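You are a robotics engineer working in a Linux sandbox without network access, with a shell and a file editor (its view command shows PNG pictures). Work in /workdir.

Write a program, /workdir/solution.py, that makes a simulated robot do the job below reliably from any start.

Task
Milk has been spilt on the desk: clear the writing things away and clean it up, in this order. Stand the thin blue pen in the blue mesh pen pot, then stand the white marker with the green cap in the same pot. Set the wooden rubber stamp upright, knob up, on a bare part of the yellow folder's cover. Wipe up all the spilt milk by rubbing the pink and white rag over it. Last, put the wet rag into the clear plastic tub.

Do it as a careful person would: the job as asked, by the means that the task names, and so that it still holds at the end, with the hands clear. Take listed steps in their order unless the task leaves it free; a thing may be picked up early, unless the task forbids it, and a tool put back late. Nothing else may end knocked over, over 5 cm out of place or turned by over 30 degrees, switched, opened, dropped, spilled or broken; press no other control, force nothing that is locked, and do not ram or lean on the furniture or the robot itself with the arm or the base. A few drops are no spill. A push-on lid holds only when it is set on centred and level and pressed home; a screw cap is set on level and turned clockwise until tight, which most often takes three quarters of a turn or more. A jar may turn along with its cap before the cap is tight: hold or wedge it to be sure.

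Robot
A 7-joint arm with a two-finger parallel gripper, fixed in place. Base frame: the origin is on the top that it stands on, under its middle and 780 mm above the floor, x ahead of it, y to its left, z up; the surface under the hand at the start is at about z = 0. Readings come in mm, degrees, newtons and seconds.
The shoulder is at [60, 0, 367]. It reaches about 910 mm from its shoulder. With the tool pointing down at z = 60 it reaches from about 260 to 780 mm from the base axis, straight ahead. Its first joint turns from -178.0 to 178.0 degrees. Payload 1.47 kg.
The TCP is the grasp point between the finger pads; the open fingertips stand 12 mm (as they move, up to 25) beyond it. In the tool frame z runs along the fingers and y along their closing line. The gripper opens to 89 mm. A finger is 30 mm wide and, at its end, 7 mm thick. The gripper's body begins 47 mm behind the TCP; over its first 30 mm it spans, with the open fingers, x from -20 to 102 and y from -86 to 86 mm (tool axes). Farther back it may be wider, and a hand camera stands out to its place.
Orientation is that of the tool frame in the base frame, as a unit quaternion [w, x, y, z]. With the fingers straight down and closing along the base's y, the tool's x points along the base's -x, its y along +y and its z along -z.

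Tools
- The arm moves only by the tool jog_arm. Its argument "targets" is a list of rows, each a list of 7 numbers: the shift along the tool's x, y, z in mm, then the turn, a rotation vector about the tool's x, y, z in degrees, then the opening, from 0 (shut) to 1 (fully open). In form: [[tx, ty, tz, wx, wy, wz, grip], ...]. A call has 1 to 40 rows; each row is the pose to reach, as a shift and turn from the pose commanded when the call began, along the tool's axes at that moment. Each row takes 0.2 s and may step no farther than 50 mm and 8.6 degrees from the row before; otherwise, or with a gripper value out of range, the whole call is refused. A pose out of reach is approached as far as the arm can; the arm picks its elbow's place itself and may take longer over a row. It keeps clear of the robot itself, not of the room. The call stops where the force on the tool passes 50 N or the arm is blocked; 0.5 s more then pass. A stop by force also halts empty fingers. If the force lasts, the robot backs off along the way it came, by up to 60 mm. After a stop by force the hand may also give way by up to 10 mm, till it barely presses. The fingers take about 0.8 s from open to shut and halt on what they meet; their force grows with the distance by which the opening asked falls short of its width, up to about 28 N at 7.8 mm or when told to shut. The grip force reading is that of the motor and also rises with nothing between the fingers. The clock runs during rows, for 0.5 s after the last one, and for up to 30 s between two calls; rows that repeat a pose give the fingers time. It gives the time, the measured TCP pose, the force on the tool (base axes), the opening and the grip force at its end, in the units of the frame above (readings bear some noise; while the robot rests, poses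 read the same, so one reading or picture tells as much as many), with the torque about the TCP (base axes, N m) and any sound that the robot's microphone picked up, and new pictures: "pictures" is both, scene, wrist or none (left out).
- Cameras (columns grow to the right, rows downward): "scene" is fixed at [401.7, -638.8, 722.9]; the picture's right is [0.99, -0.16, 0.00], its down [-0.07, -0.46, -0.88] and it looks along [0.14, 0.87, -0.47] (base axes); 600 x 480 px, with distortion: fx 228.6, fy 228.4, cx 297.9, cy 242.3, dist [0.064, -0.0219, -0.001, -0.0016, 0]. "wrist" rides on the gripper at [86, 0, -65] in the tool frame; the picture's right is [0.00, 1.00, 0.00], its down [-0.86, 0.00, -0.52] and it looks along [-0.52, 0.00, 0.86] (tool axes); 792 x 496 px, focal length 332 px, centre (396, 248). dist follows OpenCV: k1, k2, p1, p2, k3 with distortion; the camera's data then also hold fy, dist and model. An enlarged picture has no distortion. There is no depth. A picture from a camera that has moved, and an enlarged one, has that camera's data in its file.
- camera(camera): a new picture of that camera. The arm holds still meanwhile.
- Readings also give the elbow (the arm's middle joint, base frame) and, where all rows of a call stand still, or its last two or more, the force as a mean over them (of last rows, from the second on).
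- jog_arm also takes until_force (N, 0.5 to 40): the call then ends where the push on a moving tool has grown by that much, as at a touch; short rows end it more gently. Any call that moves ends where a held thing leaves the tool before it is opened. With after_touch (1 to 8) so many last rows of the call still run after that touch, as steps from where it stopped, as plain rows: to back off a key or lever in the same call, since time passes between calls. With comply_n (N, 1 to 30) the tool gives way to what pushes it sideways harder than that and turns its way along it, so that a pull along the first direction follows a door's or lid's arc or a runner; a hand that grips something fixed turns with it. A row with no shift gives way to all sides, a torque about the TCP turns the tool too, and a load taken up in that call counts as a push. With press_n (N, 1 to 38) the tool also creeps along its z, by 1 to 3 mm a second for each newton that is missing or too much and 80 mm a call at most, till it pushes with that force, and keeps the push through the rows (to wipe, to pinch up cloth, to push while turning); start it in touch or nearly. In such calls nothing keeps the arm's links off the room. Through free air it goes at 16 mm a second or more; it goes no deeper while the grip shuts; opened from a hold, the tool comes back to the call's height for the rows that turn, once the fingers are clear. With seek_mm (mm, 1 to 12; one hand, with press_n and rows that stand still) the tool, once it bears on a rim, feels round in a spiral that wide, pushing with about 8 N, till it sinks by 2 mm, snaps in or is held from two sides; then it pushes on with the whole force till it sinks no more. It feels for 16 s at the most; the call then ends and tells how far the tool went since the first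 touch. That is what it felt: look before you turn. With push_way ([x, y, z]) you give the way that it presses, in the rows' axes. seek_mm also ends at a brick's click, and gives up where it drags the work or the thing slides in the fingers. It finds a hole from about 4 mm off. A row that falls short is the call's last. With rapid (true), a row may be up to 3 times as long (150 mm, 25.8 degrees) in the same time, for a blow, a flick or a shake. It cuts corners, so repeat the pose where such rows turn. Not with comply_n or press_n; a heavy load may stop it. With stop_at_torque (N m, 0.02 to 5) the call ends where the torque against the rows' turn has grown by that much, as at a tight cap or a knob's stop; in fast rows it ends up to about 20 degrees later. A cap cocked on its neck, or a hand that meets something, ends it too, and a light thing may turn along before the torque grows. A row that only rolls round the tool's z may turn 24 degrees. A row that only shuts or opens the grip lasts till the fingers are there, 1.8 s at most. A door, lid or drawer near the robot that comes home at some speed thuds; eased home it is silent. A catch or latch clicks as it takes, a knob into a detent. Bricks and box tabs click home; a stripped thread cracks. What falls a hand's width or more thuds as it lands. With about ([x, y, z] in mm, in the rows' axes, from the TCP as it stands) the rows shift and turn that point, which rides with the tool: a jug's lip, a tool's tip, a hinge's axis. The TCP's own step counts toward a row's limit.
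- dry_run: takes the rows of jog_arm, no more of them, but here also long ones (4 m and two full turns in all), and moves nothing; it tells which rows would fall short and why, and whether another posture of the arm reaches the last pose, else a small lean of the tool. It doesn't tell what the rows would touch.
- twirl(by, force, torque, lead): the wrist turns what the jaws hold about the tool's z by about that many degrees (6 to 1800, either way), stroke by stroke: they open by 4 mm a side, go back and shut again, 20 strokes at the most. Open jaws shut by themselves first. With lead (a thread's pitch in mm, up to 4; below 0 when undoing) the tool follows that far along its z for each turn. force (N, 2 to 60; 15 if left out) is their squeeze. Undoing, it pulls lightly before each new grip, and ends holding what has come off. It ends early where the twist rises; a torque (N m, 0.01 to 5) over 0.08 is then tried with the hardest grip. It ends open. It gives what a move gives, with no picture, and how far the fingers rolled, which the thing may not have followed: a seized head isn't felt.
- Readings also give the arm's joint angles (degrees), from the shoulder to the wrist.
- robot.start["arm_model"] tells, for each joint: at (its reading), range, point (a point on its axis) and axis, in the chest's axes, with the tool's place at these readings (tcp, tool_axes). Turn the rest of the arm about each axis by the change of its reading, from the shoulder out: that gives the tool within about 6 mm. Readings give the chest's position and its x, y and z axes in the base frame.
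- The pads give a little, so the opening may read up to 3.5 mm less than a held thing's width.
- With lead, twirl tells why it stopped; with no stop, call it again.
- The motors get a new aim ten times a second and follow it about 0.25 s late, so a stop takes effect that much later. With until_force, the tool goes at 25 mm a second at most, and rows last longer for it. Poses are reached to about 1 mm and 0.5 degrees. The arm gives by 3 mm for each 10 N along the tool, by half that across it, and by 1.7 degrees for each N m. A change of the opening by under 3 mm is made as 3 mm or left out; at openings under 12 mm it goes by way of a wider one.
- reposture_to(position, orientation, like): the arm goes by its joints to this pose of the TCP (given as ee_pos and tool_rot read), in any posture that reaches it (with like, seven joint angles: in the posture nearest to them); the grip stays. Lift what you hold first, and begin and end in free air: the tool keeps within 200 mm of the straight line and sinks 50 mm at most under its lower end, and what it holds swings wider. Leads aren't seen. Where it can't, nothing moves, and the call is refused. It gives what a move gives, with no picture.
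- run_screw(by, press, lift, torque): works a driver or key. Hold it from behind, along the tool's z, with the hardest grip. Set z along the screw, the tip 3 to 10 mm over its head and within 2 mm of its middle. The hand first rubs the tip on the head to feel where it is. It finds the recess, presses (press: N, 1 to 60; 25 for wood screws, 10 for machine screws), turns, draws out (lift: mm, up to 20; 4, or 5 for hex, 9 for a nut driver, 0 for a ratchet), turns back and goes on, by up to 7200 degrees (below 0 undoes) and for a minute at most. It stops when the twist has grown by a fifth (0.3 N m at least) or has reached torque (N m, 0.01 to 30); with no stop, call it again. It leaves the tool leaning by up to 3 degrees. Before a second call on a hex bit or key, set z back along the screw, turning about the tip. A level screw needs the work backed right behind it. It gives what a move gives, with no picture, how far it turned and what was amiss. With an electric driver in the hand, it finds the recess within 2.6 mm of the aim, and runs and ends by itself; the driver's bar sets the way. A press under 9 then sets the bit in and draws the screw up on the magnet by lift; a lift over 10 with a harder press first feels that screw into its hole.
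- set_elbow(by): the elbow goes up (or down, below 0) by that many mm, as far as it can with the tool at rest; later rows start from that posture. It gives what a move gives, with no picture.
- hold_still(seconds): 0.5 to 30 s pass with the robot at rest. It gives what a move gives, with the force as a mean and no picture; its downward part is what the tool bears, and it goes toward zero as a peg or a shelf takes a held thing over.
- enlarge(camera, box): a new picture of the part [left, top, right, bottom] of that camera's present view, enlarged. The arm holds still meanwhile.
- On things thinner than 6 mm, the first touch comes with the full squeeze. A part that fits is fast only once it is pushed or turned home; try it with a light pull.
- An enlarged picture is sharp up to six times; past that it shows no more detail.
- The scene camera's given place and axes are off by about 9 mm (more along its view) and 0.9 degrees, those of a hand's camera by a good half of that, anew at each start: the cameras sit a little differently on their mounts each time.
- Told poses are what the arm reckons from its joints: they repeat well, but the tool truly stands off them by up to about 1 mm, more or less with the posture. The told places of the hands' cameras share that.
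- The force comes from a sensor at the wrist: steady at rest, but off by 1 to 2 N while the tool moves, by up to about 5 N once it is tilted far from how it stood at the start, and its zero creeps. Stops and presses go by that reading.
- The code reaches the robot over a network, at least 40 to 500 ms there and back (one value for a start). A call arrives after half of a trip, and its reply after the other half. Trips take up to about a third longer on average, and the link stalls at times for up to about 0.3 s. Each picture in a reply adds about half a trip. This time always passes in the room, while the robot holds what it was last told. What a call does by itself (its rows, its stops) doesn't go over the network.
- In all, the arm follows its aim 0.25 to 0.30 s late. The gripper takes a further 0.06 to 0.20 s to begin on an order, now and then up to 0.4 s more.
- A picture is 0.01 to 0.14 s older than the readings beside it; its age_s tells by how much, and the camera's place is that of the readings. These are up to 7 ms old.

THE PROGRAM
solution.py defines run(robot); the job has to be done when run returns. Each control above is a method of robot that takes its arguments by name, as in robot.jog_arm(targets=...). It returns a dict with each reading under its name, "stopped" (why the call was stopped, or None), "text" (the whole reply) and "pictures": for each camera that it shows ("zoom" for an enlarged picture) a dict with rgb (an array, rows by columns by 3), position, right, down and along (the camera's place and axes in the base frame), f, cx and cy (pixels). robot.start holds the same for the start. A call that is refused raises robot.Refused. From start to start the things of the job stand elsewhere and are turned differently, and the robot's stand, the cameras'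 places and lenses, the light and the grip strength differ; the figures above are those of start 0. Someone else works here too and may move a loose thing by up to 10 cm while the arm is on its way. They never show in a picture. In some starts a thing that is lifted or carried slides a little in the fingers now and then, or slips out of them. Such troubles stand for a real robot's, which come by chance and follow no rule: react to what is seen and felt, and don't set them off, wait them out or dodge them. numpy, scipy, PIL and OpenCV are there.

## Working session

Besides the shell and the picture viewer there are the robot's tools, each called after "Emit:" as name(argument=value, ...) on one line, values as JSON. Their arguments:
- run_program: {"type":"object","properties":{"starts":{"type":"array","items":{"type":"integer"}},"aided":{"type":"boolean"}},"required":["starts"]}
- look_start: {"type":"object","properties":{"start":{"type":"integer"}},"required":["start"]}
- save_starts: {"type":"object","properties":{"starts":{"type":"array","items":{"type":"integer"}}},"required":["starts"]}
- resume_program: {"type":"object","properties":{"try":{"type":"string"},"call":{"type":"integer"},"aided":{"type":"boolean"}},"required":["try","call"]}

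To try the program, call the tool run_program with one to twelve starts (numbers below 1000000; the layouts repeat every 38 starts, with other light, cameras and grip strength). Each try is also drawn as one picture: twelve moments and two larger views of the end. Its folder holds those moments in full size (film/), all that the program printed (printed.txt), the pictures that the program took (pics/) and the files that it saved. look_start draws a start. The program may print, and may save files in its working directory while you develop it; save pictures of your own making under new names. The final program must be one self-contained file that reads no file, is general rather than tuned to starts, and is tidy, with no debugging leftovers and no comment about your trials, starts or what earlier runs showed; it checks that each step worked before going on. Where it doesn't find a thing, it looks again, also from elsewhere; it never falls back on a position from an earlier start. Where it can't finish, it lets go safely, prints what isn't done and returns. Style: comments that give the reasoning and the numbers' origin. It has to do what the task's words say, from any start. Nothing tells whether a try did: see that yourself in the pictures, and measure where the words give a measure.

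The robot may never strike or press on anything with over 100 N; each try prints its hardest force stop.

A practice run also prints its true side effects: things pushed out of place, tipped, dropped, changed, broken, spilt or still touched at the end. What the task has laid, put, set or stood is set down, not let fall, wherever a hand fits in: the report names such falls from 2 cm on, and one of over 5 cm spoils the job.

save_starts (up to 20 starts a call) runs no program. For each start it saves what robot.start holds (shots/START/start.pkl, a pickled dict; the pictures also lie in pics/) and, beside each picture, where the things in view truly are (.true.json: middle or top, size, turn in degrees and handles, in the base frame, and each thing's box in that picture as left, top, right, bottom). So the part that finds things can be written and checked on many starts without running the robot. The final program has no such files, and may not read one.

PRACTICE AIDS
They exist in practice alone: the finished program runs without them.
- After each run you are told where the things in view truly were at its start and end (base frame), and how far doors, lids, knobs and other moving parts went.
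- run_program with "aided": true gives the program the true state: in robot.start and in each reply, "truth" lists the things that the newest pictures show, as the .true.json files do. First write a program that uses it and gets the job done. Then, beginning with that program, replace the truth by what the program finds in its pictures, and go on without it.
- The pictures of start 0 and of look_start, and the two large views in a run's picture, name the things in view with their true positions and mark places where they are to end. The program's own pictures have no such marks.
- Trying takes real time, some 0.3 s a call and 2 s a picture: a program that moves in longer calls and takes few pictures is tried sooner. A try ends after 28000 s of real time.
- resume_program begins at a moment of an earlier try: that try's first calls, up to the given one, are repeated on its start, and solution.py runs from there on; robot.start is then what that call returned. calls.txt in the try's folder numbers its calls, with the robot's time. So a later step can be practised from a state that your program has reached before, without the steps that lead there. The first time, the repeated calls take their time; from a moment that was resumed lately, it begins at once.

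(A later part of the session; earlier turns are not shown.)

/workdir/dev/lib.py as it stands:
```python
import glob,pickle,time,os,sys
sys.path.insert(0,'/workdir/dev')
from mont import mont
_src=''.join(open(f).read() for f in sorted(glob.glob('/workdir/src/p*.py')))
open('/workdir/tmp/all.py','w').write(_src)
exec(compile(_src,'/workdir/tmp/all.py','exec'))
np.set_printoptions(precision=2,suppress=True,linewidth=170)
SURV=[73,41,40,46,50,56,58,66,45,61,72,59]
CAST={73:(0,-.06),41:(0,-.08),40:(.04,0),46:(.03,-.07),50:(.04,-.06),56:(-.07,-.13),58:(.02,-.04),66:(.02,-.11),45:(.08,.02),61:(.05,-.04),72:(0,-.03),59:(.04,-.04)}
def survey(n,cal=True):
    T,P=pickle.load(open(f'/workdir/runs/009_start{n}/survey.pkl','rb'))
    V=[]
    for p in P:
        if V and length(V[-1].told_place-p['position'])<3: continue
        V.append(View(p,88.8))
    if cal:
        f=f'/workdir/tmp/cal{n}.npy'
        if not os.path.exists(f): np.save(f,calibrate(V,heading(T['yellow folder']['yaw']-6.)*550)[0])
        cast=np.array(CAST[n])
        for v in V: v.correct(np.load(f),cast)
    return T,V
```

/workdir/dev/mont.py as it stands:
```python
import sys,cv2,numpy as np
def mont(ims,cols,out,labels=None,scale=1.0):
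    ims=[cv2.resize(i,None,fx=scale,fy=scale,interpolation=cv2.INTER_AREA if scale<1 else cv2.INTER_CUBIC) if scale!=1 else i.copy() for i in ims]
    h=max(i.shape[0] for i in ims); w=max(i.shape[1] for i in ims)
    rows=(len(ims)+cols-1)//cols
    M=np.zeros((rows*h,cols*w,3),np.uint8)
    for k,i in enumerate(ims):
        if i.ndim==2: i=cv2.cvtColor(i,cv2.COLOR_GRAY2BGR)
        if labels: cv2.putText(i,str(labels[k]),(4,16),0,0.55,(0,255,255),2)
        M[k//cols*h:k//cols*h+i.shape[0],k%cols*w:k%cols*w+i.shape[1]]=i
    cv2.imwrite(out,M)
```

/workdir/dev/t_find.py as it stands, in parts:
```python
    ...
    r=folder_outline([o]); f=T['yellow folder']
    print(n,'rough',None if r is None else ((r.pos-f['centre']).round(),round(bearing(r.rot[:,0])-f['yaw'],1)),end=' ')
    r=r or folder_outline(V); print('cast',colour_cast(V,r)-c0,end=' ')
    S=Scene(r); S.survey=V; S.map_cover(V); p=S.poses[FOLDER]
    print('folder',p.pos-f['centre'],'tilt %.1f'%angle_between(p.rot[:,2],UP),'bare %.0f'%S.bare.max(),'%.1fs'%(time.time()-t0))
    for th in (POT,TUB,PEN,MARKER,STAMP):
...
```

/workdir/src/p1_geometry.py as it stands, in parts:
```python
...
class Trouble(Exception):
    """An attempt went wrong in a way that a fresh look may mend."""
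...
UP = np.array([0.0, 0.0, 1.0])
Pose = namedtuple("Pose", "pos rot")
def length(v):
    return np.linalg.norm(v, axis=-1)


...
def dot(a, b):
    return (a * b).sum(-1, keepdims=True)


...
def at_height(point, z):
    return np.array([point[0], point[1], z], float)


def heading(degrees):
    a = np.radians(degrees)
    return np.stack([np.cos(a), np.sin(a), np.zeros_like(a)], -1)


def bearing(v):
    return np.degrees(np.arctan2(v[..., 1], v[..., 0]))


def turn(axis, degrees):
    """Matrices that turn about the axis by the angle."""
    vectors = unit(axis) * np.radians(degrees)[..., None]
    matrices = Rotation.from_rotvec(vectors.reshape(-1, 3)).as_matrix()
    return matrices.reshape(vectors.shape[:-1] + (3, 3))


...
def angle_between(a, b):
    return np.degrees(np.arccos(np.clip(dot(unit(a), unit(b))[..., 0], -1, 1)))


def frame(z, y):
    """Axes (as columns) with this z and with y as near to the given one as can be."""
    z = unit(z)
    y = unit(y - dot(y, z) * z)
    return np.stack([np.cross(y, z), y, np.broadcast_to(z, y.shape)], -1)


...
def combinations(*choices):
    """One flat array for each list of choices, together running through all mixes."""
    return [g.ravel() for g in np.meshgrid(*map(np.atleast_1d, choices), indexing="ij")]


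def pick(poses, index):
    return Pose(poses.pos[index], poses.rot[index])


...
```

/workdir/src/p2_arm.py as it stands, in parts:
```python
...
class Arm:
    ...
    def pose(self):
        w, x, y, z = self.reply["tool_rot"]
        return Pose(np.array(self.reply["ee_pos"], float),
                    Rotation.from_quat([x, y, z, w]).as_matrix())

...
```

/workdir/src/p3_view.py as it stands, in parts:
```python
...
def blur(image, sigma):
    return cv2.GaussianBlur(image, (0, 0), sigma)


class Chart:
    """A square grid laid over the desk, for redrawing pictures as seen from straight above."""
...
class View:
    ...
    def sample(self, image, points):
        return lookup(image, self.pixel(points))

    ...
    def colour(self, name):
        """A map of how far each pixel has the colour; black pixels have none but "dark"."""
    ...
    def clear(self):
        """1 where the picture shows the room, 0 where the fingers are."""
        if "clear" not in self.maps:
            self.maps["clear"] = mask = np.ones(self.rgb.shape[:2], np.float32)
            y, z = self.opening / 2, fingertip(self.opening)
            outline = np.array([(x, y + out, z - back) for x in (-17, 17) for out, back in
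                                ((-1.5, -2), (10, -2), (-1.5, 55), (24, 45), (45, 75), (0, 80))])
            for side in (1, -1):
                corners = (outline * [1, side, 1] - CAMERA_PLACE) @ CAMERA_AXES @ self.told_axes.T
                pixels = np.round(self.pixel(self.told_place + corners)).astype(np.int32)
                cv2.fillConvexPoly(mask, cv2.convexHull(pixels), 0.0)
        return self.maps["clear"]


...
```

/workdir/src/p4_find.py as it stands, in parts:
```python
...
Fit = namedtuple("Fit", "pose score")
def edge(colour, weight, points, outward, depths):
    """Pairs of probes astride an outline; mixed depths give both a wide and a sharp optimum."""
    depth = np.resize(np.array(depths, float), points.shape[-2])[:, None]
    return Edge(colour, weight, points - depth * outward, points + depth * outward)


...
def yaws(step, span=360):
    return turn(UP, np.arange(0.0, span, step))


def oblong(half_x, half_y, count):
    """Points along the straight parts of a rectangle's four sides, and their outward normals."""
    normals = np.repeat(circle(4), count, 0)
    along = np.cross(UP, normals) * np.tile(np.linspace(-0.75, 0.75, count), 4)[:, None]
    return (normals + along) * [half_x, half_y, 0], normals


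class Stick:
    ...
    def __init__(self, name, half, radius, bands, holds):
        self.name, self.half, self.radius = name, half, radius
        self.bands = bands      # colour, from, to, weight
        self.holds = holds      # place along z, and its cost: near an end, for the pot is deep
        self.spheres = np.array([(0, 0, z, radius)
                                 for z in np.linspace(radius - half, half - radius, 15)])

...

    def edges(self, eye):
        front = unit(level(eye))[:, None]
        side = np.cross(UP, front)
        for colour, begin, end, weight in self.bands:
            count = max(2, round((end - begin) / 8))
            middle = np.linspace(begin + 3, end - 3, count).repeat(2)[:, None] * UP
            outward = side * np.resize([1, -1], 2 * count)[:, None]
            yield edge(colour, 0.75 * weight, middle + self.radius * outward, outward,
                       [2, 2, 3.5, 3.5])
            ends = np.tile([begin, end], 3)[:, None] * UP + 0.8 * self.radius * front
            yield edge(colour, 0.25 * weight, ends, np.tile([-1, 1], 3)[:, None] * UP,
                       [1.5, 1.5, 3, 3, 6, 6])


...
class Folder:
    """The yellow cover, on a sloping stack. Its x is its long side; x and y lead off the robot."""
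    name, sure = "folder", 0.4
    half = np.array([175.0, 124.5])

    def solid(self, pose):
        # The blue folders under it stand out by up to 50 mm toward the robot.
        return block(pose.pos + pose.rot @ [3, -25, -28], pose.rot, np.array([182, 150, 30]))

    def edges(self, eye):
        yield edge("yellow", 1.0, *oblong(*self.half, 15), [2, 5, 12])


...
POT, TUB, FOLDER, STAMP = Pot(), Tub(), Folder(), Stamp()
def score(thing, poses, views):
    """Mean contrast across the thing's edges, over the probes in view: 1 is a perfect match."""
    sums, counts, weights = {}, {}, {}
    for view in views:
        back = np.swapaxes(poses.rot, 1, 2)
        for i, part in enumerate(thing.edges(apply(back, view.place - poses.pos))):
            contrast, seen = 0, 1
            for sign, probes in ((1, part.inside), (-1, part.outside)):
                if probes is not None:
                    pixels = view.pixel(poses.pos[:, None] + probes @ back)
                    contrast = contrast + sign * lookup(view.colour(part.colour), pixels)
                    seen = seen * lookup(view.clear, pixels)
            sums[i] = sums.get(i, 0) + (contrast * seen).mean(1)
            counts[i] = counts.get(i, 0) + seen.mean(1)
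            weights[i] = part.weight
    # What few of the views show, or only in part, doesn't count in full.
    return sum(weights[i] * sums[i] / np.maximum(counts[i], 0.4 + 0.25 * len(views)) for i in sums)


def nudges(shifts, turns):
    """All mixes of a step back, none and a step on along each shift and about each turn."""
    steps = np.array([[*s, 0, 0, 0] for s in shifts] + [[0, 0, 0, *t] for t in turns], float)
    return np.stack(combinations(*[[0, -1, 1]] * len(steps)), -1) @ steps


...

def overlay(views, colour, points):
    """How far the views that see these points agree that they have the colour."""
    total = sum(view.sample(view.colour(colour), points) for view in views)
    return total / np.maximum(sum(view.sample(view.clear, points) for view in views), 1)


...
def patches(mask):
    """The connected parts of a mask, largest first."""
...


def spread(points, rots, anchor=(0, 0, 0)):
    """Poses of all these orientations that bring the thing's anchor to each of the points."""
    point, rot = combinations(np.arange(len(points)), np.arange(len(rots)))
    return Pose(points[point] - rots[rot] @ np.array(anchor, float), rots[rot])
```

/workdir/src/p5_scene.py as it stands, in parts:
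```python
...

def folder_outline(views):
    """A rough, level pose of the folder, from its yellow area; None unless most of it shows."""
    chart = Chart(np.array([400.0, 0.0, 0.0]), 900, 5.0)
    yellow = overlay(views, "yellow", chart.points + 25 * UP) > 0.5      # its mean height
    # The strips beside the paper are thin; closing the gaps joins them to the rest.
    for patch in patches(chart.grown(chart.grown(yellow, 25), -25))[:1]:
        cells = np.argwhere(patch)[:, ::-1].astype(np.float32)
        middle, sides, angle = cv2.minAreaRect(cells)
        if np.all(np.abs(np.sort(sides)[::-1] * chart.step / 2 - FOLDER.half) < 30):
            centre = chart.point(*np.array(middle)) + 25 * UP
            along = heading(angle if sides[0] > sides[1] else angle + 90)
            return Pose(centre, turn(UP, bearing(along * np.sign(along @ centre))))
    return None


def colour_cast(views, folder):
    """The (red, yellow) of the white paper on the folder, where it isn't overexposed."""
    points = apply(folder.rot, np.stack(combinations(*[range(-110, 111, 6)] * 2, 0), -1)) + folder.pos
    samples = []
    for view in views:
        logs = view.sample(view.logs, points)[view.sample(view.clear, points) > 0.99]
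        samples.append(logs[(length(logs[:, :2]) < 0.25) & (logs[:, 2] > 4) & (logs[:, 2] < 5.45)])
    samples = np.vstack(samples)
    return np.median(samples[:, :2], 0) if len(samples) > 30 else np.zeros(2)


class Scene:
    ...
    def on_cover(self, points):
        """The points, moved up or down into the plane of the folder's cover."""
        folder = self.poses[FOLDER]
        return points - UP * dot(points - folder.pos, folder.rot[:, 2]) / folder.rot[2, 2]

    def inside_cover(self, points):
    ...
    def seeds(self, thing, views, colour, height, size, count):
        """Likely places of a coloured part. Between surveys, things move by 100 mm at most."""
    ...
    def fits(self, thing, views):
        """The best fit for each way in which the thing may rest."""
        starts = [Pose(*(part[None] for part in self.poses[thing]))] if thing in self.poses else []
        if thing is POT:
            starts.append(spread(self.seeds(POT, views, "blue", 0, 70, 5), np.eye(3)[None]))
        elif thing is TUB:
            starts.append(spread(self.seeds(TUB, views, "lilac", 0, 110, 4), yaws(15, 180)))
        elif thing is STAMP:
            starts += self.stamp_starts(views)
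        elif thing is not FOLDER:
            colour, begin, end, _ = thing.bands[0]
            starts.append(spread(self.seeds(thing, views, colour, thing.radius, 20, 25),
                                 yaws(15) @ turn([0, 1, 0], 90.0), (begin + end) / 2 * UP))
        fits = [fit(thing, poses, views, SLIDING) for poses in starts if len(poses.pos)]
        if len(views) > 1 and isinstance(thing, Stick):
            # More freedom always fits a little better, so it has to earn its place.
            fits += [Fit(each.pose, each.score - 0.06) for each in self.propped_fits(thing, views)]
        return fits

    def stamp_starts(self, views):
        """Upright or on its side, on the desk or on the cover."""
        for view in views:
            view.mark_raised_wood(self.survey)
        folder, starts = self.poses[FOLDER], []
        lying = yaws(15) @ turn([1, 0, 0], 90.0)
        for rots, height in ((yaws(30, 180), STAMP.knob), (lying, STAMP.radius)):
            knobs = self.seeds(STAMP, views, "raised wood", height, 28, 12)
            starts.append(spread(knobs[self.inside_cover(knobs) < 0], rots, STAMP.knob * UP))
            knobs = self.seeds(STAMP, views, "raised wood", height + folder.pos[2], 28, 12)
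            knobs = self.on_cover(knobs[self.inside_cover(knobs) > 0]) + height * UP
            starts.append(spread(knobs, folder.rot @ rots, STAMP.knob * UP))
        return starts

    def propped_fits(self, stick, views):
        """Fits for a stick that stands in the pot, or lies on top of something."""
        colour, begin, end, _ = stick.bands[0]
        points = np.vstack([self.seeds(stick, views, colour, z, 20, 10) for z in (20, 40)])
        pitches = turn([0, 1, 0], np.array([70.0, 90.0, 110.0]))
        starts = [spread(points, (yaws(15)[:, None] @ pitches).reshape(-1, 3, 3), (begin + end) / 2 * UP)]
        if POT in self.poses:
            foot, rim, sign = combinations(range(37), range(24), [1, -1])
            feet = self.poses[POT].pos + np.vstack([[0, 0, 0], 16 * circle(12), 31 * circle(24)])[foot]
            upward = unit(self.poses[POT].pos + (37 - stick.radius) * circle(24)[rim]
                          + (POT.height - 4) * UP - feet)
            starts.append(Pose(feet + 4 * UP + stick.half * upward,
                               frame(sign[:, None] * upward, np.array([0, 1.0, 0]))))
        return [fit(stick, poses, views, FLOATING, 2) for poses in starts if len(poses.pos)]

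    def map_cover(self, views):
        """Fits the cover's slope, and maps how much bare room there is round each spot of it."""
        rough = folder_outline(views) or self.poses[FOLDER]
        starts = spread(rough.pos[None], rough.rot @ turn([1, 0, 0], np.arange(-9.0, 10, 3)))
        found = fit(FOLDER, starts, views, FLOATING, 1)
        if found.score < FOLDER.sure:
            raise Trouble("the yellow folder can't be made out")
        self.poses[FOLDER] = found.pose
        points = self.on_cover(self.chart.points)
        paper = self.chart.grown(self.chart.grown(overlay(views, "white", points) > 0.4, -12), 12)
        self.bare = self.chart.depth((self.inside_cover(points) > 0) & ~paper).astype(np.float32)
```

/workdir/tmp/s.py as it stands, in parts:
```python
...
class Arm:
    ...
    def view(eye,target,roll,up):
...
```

View /workdir/tmp/a.png

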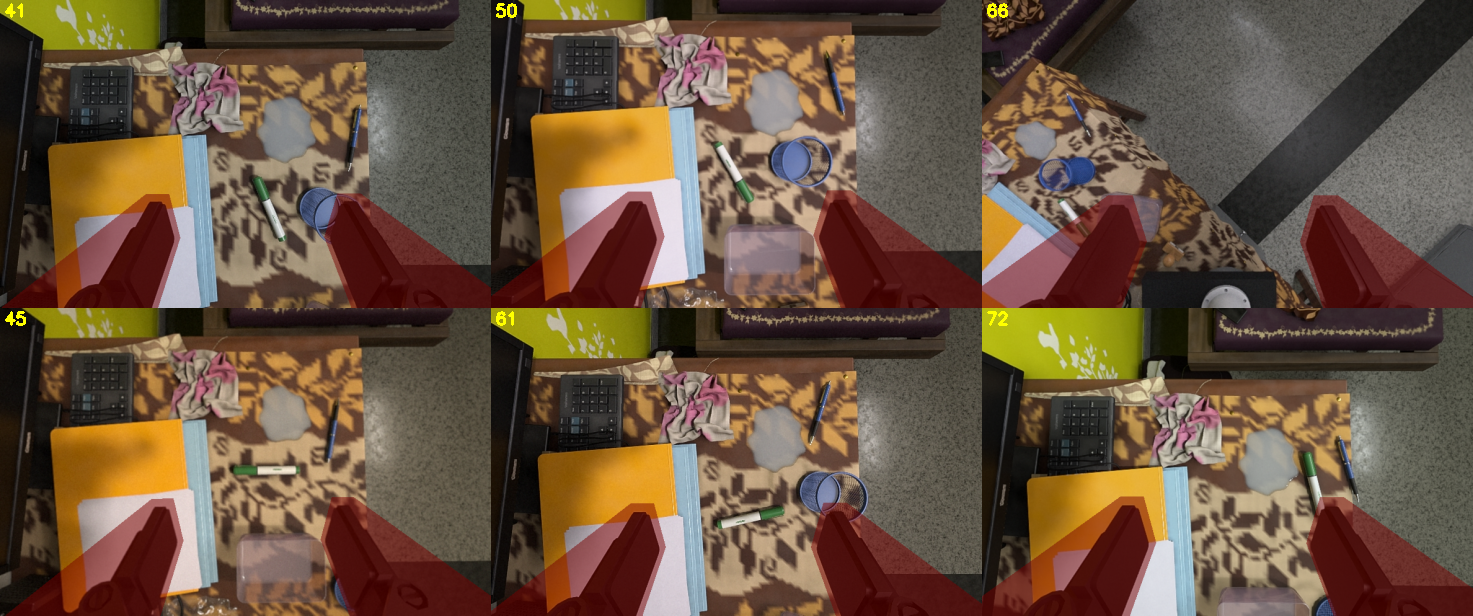

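```bash
cd /workdir && python3 - <<'E'
s=open('src/p3_view.py').read()
s=s.replace('''            outline = np.array([(x, y + out, z - back) for x in (-17, 17) for out, back in
                                ((-1.5, -2), (10, -2), (-1.5, 55), (24, 45), (45, 75), (0, 80))])
''','''            outline = np.array([(x, y + out, z - back) for x in (-16.5, 16.5) for out, back in
                                ((-1.5, -1.5), (9, -1.5), (-1.5, 60), (19, 40))]
                               + [(0, y + 36, z - 60), (0, y - 5, z - 75)])
''')
open('src/p3_view.py','w').write(s)
s=open('src/p4_find.py').read()
a=s.index('def nudges('); b=s.index('def overlay(')
s=s[:a]+'''def freedoms(shifts, turns):
    """The ways in which a fit may move a thing: rows of a shift and a turn, each a first step."""
    return np.array([[*s, 0, 0, 0] for s in shifts] + [[0, 0, 0, *t] for t in turns], float)


SLIDING = freedoms(4 * np.eye(3)[:2], [6 * UP])
FLOATING = freedoms(4 * np.eye(3), 4 * np.eye(3))


def fit(thing, starts, views, ways, keep=8):
    """Cross-entropy search: a cloud of poses round each good start draws in on its best sixth."""
    poses = pick(starts, np.argsort(-score(thing, starts, views))[:keep])
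    random, count, size = np.random.default_rng(0), len(poses.pos), 18 * len(ways)
    mean, cloud = np.zeros((count, 1, len(ways))), np.tile(np.eye(len(ways)), (count, 1, 1))

    def moved(steps):
        moves = steps @ ways
        turns = turn(moves[..., 3:], length(moves[..., 3:]))
        return Pose((poses.pos[:, None] + moves[..., :3]).reshape(-1, 3),
                    (turns @ poses.rot[:, None]).reshape(-1, 3, 3))

    for rounds in range(3 * len(ways)):
        steps = random.normal(size=(len(mean), size, len(ways))) @ np.linalg.cholesky(cloud).mT
        scores = score(thing, moved(mean + steps), views).reshape(-1, size)
        best = np.take_along_axis(steps, np.argsort(-scores)[:, :size // 6, None], 1)
        mean = mean + best.mean(1, keepdims=True)
        cloud = 0.4 * cloud + 0.6 * best.mT @ best / (size // 6)
        if rounds == 3:      # by now the two best clouds have shown themselves
            left = np.argsort(-scores.max(1))[:2]
            poses, mean, cloud = pick(poses, left), mean[left], cloud[left]
    scores = score(thing, moved(mean), views)
    return Fit(pick(moved(mean), scores.argmax()), scores.max())


'''+s[b:]
a=s.index('def spread(')
s=s[:a]+'''def spread(points, rots, anchors=0):
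    """Poses of all these orientations that bring a place along the thing's z to each point."""
    point, rot, anchor = combinations(np.arange(len(points)), np.arange(len(rots)), anchors)
    return Pose(points[point] - anchor[:, None] * rots[rot, :, 2], rots[rot])
'''
s=s.replace('''        self.spheres = np.array([(0, 0, z, radius)''','''        self.colour, begin, end, _ = bands[0]
        self.coloured = np.linspace(begin + 20, end - 20, 3)
        self.spheres = np.array([(0, 0, z, radius)''')
open('src/p4_find.py','w').write(s)
s=open('src/p5_scene.py').read()
s=s.replace('''            colour, begin, end, _ = thing.bands[0]
            starts.append(spread(self.seeds(thing, views, colour, thing.radius, 20, 25),
                                 yaws(15) @ turn([0, 1, 0], 90.0), (begin + end) / 2 * UP))''','''            starts.append(spread(self.seeds(thing, views, thing.colour, thing.radius, 20, 25),
                                 yaws(10) @ turn([0, 1, 0], 90.0), thing.coloured))''')
s=s.replace("STAMP.knob * UP))","STAMP.knob))")
s=s.replace('''        colour, begin, end, _ = stick.bands[0]
        points = np.vstack([self.seeds(stick, views, colour, z, 20, 10) for z in (20, 40)])''','''        points = np.vstack([self.seeds(stick, views, stick.colour, z, 20, 10) for z in (20, 40)])''')
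s=s.replace("(begin + end) / 2 * UP)]","stick.coloured)]")
open('src/p5_scene.py','w').write(s)
s=open('dev/t_find.py').read()
s=s.replace("V=V[1:]","V=V[-6:]").replace('''    print(n,'rough',None if r is None else ((r.pos-f['centre']).round(),round(bearing(r.rot[:,0])-f['yaw'],1)),end=' ')''','''    print(n,end=' ')''')
s=s.replace("'tilt %.1f'","'%.2f/%.2f'%tuple(score(FOLDER,Pose(np.array([p.pos,np.array(f['centre'])+[1,3,2]]),np.array([p.rot,turn(UP,f['yaw'])@turn([1,0,0],6.)])),V)),'tilt %.1f'")
open('dev/t_find.py','w').write(s)
E
python3 dev/t_find.py
```

```text
73 cast [ 0.01 -0.01] folder [-2.08 -3.9  12.51] 0.49/0.37 tilt 3.0 bare 75 1.0s
    pot [0.7] e1.8 a-0 0.2s    tub [0.61] e1.3 a-0 0.4s    pen [0.87, 0.82, 0.19] e3.2 a-0 1.1s    marker [0.83, 0.78, 0.03] e0.8 a-0 1.1s    stamp [0.61, 0.26, 0.38, 0.29] e2.1 a-3 1.4s
41 cast [-0.  0.] folder [-1.74  2.44  4.6 ] 0.53/0.45 tilt 5.9 bare 72 0.7s
    pot [0.72] e0.4 a-0 0.2s    tub [0.63] e2.2 a1 0.3s    pen [0.78, 0.76, 0.26] e1.6 a-1 0.8s    marker [0.87, 0.83, 0.03] e1.2 a0 0.8s    stamp [0.64, 0.42] e2.6 a-1 0.8s
40 cast [-0. -0.] folder [-2.94 -2.34 12.91] 0.55/0.34 tilt 3.2 bare 74 0.7s
    pot [0.71] e0.5 a0 0.2s    tub [0.6] e2.0 a-0 0.3s    pen [0.85, 0.8, 0.13] e1.1 a0 1.0s    marker [0.86, 0.82, -0.01] e1.6 a0 1.0s    stamp [0.62, 0.22, 0.4] e3.9 a2 1.1s
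46 cast [ 0. -0.] folder [-1.24 -2.81 10.98] 0.52/0.41 tilt 3.6 bare 75 0.8s
    pot [0.71] e1.0 a-0 0.2s    tub [0.61] e0.9 a-0 0.3s    pen [0.84, 0.79, 0.17] e1.0 a-0 0.8s    marker [0.87, 0.82, 0.04] e2.0 a-0 0.9s    stamp [0.65, 0.21, 0.39] e3.6 a-2 1.0s
50 cast [ 0. -0.] folder [-2.39  1.24  3.7 ] 0.53/0.34 tilt 5.2 bare 73 0.8s
    pot [0.7] e0.8 a0 0.2s    tub [0.61] e1.0 a-0 0.3s    pen [0.78, 0.75, 0.14] e1.4 a0 0.8s    marker [0.86, 0.81, 0.02] e1.1 a-0 0.9s    stamp [0.46, 0.21, 0.46] e492.3 a43 1.0s
56 cast [-0.  0.] folder [-2.36 -1.32 12.85] 0.50/0.39 tilt 3.1 bare 75 0.7s
    pot [0.66] e0.9 a-0 0.2s    tub [0.58] e2.5 a2 0.3s    pen [0.81, 0.77, 0.17] e0.9 a-1 0.8s    marker [0.86, 0.8, -0.02] e2.2 a-1 0.9s    stamp [0.58, 0.12, 0.33, 0.2] e3.1 a-3 1.2s
58 cast [ 0.01 -0.01] folder [-2.49 -0.49  5.49] 0.49/0.41 tilt 5.3 bare 73 0.8s
    pot [0.71] e0.3 a-0 0.2s    tub [0.63] e0.8 a1 0.3s    pen [0.9, 0.85, 0.12] e0.9 a0 0.9s    marker [0.71, 0.66, 0.08] e0.6 a-0 1.0s    stamp [0.45, 0.22, 0.31, 0.17] e1.1 a-15 1.2s
66 cast [0. 0.] folder [-1.55 -1.99  4.33] 0.46/0.28 tilt 5.2 bare 73 0.8s
    pot [0.67] e0.8 a0 0.2s    tub [0.66] e1.5 a-2 0.3s    pen [0.81, 0.19, 0.14] e0.5 a1 0.9s    marker [0.85, 0.79, 0.02] e0.4 a-1 0.9s    stamp [0.64, 0.25, 0.36, 0.23] e0.5 a1 1.2s
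45 cast [-0. -0.] folder [-4.13  1.01  5.7 ] 0.50/0.35 tilt 5.6 bare 72 0.7s
    pot [0.7] e1.5 a0 0.1s    tub [0.6] e0.6 a-1 0.3s    pen [0.71, 0.67, 0.09] e0.7 a-0 0.7s    marker [0.82, 0.78, -0.0] e2.6 a-0 0.8s    stamp [0.63, 0.34, 0.4] e3.2 a-1 0.8s
61 cast [0. 0.] folder [-1.62  0.72  3.82] 0.50/0.38 tilt 5.8 bare 73 0.8s
    pot [0.72] e0.5 a-0 0.2s    tub [0.63] e1.8 a0 0.3s    pen [0.8, 0.77, 0.17] e0.4 a0 1.0s    marker [0.86, 0.81, 0.05] e1.7 a-0 1.1s    stamp [0.65, 0.43, 0.25] e0.6 a7 1.2s
72 cast [0. 0.] folder [-3.06 -0.74  5.22] 0.48/0.32 tilt 5.3 bare 73 0.8s
    pot [0.71] e1.0 a-0 0.2s    tub [0.58] e1.9 a0 0.3s    pen [0.8, 0.77, 0.06] e2.2 a0 1.0s    marker [0.81, 0.76, -0.01] e0.7 a-1 1.1s    stamp [0.46, 0.47, 0.28] e561.7 a-51 1.2s
59 cast [0. 0.] folder [-2.31 -2.47  5.71] 0.52/0.37 tilt 5.6 bare 73 0.8s
    pot [0.71] e1.0 a-0 0.2s    tub [0.63] e1.4 a-1 0.3s    pen [0.86, 0.81, 0.06] e2.0 a-0 0.9s    marker [0.84, 0.78, -0.03] e0.8 a-1 1.1s    stamp [0.65, 0.22, 0.36, 0.27] e1.6 a4 1.4s
```

```bash
cd /workdir && cat > dev/t_dbg.py <<'E'
import sys; sys.path.insert(0,'dev')
from lib import *
ims=[]
for n,k in ((73,1),(40,2),(56,4)):
    T,V=survey(n); f=T['yellow folder']; R=turn(UP,f['yaw'])@turn([1,0,0],6.); c=np.array(f['centre'])+[1,3,2]
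    v=V[k]; x,y=np.meshgrid(np.arange(-200,200,.8),np.arange(-150,150,.8)); P=c+np.stack([x,y,0*x],-1)@R.T
    for im in (v.sample(v.rgb,P)[...,::-1].copy(),cv2.cvtColor((v.sample(v.colour('yellow')*.8+v.clear*.2,P)*255).astype(np.uint8),cv2.COLOR_GRAY2BGR)):
        cv2.rectangle(im,(int(25/.8),int(25.5/.8)),(int(375/.8),int(274.5/.8)),(0,0,255),1); ims.append(im)
mont(ims[::2]+ims[1::2],3,'tmp/a.png')
E
python3 dev/t_dbg.py
```

```text
(no output)
```

View /workdir/tmp/a.png

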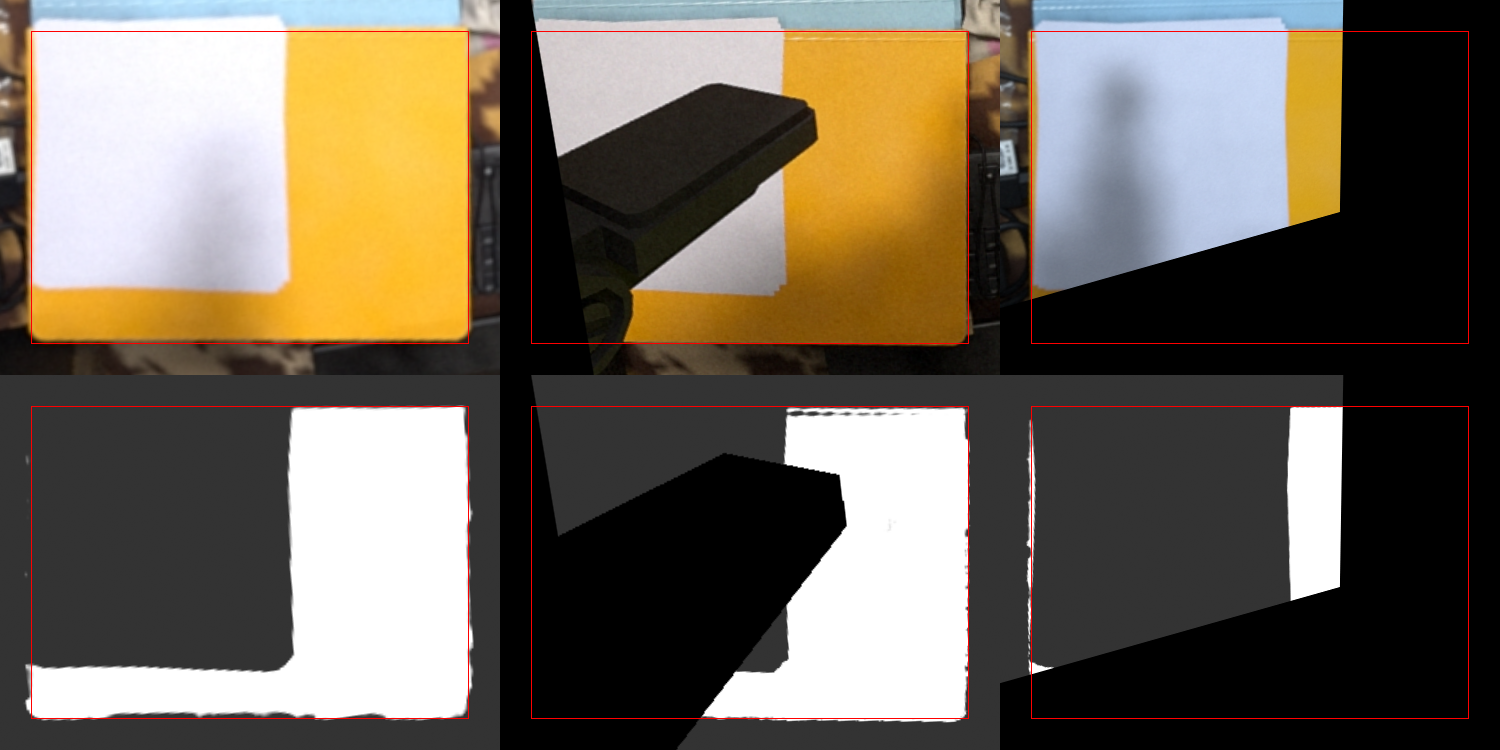

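```bash
cd /workdir && python3 - <<'E'
s=open('src/p4_find.py').read()
s=s.replace('''    name, sure = "folder", 0.4
    half = np.array([175.0, 124.5])
''','''    name, half = "folder", np.array([175.0, 124.5])
''')
s=s.replace('''
    def edges(self, eye):
        yield edge("yellow", 1.0, *oblong(*self.half, 15), [2, 5, 12])
''','')
s=s.replace("np.maximum(counts[i], 0.4 + 0.25 * len(views)) for i in sums)","np.maximum(counts[i], enough) for i in sums)")
s=s.replace('''    return sum(weights[i] * sums[i]''','''    enough = min(0.4 + 0.3 * len(views), 2.6)
    return sum(weights[i] * sums[i]''')
open('src/p4_find.py','w').write(s)
s=open('src/p5_scene.py').read()
a=s.index('def folder_outline'); b=s.index('def colour_cast')
s=s[:a]+'''def onto(plane, points):
    """The points, moved up or down into the x-y plane of a pose."""
    return points - UP * dot(points - plane.pos, plane.rot[:, 2]) / plane.rot[2, 2]


def yellow_area(views, plane):
    """The points of the plane that the largest yellow patch covers."""
    chart = Chart(np.array([400.0, 0.0, 0.0]), 900, 4.0)
    points = onto(plane, chart.points)
    return np.vstack([points[patch] for patch in patches(overlay(views, "yellow", points) > 0.5)[:1]]
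                     + [np.zeros((0, 3))])


def folder_outline(views, plane):
    """The folder's pose in a plane, from the oblong round its yellow; None unless all of it shows."""
    points = yellow_area(views, plane)
    if len(points) < 500:
        return None
    middle, sides, angle = cv2.minAreaRect(points[:, :2].astype(np.float32))
    if np.any(np.abs(np.sort(sides)[::-1] / 2 - FOLDER.half) > 20):
        return None
    centre, along = onto(plane, at_height(middle, 0)), heading(angle + 90 * (sides[0] < sides[1]))
    return Pose(centre, frame(plane.rot[:, 2], np.cross(UP, along * np.sign(along @ centre))))


def cover_plane(views, folder):
    """The plane in which all views show the yellow's outline at the same place."""
    grid = np.stack(combinations(range(-190, 191, 3), range(-140, 141, 3), 0), -1)
    points = folder.pos + grid @ folder.rot.T
    yellows = [blur(view.colour("yellow"), 1.5) for view in views]
    seen = np.array([view.sample(blur(view.clear, 4), points) > 0.99 for view in views])

    def plane(terms):
        return Pose(at_height(folder.pos, terms[0]), frame([*terms[1:] / 100, 1], folder.rot[:, 1]))

    def discord(terms):
        shown = seen * [v.sample(y, onto(plane(terms), points)) for v, y in zip(views, yellows)]
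        return (seen * (shown - shown.sum(0) / np.maximum(seen.sum(0), 1)) ** 2).sum()

    simplex = [folder.pos[2], 0, 0] + np.vstack([np.zeros(3), 8 * np.eye(3)])
    return plane(optimize.minimize(discord, simplex[0], method="Nelder-Mead", options={
        "initial_simplex": simplex, "xatol": 0.2, "fatol": 1.0}).x)


'''+s[b:]
s=s.replace('''        """The points, moved up or down into the plane of the folder's cover."""
        folder = self.poses[FOLDER]
        return points - UP * dot(points - folder.pos, folder.rot[:, 2]) / folder.rot[2, 2]
''','''        return onto(self.poses[FOLDER], points)
''')
s=s.replace('''        rough = folder_outline(views) or self.poses[FOLDER]
        starts = spread(rough.pos[None], rough.rot @ turn([1, 0, 0], np.arange(-9.0, 10, 3)))
        found = fit(FOLDER, starts, views, FLOATING, 1)
        if found.score < FOLDER.sure:
            raise Trouble("the yellow folder can't be made out")
        self.poses[FOLDER] = found.pose
''','''        found = folder_outline(views, cover_plane(views, self.poses[FOLDER]))
        if found is None:
            raise Trouble("the yellow folder can't be made out")
        self.poses[FOLDER] = found
''')
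s=s.replace("        elif thing is not FOLDER:\n","        else:\n")
open('src/p5_scene.py','w').write(s)
E
cat > dev/t_dbg.py <<'E'
import sys; sys.path.insert(0,'dev')
from lib import *
for n in SURV:
    T,V=survey(n); f=T['yellow folder']; t0=time.time()
    r=folder_outline(V,Pose(25*UP,np.eye(3))); P=cover_plane(V[-6:],r); p=folder_outline(V,P)
    R=turn(UP,f['yaw'])@turn([1,0,0],6.); c=np.array(f['centre'])+[1,3,2]; spot=c+R@[105,-30,0]
    print(n,(r.pos-c).round(),p.pos-c,'normal err %.1f'%angle_between(p.rot[:,2],R[:,2]),'yaw %.1f'%(bearing(p.rot[:,0])-f['yaw']),'spot dz %.1f'%(onto(p,spot)-spot)[2],'%.1fs'%(time.time()-t0))
E
python3 dev/t_dbg.py
```

```text
73 [ 1.  5. -2.] [-1.28  4.06 -4.78] normal err 2.1 yaw -0.5 spot dz -3.4 1.0s
41 [ 5.  2. -2.] [ 2.26  0.82 -1.13] normal err 2.1 yaw -0.6 spot dz 1.0 0.6s
40 [-1.  6. -2.] [-0.31  4.71 -3.09] normal err 3.3 yaw 0.4 spot dz -2.1 0.9s
46 [ 2.  5. -2.] [ 0.03  3.69 -4.46] normal err 2.4 yaw -0.9 spot dz -2.0 0.9s
50 [-2.  8. -2.] [-3.22  3.33 -0.3 ] normal err 2.2 yaw -2.7 spot dz 3.4 0.8s
56 [ 2.  8. -2.] [-0.51  5.58 -3.67] normal err 3.1 yaw -1.3 spot dz 0.2 0.9s
58 [ 2.  5. -2.] [ 1.02  4.98 -5.04] normal err 2.5 yaw -0.2 spot dz -3.9 1.0s
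66 [-11.   3.  -2.] [-10.74   4.33  -5.03] normal err 4.2 yaw -1.3 spot dz -4.2 0.8s
45 [ 4.  4. -2.] [ 2.3   4.86 -3.14] normal err 3.0 yaw -3.3 spot dz 2.0 0.7s
61 [-4.  8. -2.] [-3.81  7.68 -4.46] normal err 3.7 yaw -2.7 spot dz -1.3 0.7s
72 [-6.  7. -2.] [-5.25  8.48 -4.79] normal err 3.6 yaw -2.6 spot dz -2.2 0.8s
59 [ 2.  4. -2.] [ 0.3   3.63 -4.57] normal err 3.0 yaw -0.5 spot dz -2.8 0.9s
```

```bash
cd /workdir && sed -n '/^def run/,$p' runs/004*/solution.py | cut -c1-180; grep -v "^   rag" runs/004*/printed.txt | cut -c1-150 | head -14
```

```text
def run(robot):
    x=X(robot); T=truth(robot.start)
    def rag(r):
        t=truth(r).get('pink rag'); print('   rag',t and {k:t[k] for k in t if k!='box'}); print('   others',[k for k in truth(r) if 'milk' in k or 'spil' in k])
    def look(p,R):
        x.go(p,R); r=robot.camera(camera='wrist'); rag(r)
    R=tilted(5,40); P=np.array([770,100,200.])
    x.repo(P,R,ik(P,R)[0][0]); x.pic()
    c=np.array(T['pink rag']['centre']); c[2]=0
    R=tilted(15,38); a=R[:,2]; w=70
    g=c+[0,0,15*np.sin(np.radians(38))+2]-a*25
    x.go(g-a*60+[0,0,20],R,grip=w/88.8); x.pic()
    x.go(g,R,step=10,until_force=6); x.around(c,150)
    x.jaw(0); x.around(c,150)
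    x.go(g+[-40,-20,150],R,step=25); x.pic(); x.around(c+[0,0,80],200); rag(robot.camera(camera='scene'))
    m=np.array([820,45,0.]); R=tilted(4,38); a=R[:,2]
    g=m+[0,0,9]-a*25
    x.go(g+[-30,0,150],R,step=25); x.pic()
    x.go(g+[0,0,40],R,step=25); x.around(m,200)
    x.go(g,R,step=5,until_force=5); x.around(m,200); rag(robot.camera(camera='scene'))
repo t 5.1 p [770.0, 100.1, 199.9] F [0.4, 0.3, -0.1] T [-0.04, 0.03, -0.01] w 88.8 gf 0.1 q [-23.3, 46.8, 34.3, 93.7, -79.4, 16.5, 60.6]   
go t 7.4 p [817.6, 204.4, 99.4] F [0.1, 0.1, 0.0] T [-0.02, 0.01, 0.0] w 70.0 gf 0.0 q [-8.8, 71.7, 34.7, 67.0, -75.2, 19.7, 44.6]   
go t 12.1 p [851.5, 215.5, 29.9] F [0.0, 0.2, 0.2] T [-0.02, 0.01, 0.0] w 70.0 gf 0.0 q [0.0, 92.5, 39.1, 38.3, -66.5, 22.7, 27.6]   
jaw t 18.0 p [851.2, 215.6, 30.6] F [-0.1, 0.8, 2.4] T [0.02, 0.01, 0.01] w 3.6 gf 5.4 q [-0.1, 92.2, 39.1, 38.6, -66.3, 23.0, 27.6]   
go t 20.3 p [811.4, 195.0, 180.3] F [0.2, 0.1, -0.1] T [-0.03, 0.02, 0.0] w 3.6 gf 5.0 q [-15.2, 62.2, 41.9, 75.2, -71.3, 25.0, 40.7]   
   others []
go t 22.8 p [774.8, 44.8, 178.4] F [0.1, 0.0, -0.1] T [0.0, 0.03, 0.02] w 3.6 gf 5.0 q [-28.6, 50.0, 34.9, 92.7, -77.3, 15.6, 53.7]   
go t 24.5 p [805.9, 43.6, 69.1] F [0.3, 0.0, 0.0] T [-0.01, 0.03, 0.02] w 3.6 gf 5.7 q [-21.0, 68.0, 28.3, 75.5, -85.2, 12.7, 58.5]   
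go t 27.4 p [804.9, 42.9, 32.9] F [0.0, 0.1, 1.6] T [0.02, 0.03, 0.04] w 3.6 gf 5.0 q [-19.1, 72.9, 25.5, 71.1, -87.8, 10.1, 60.9] STOP stopped in row
   others []
```

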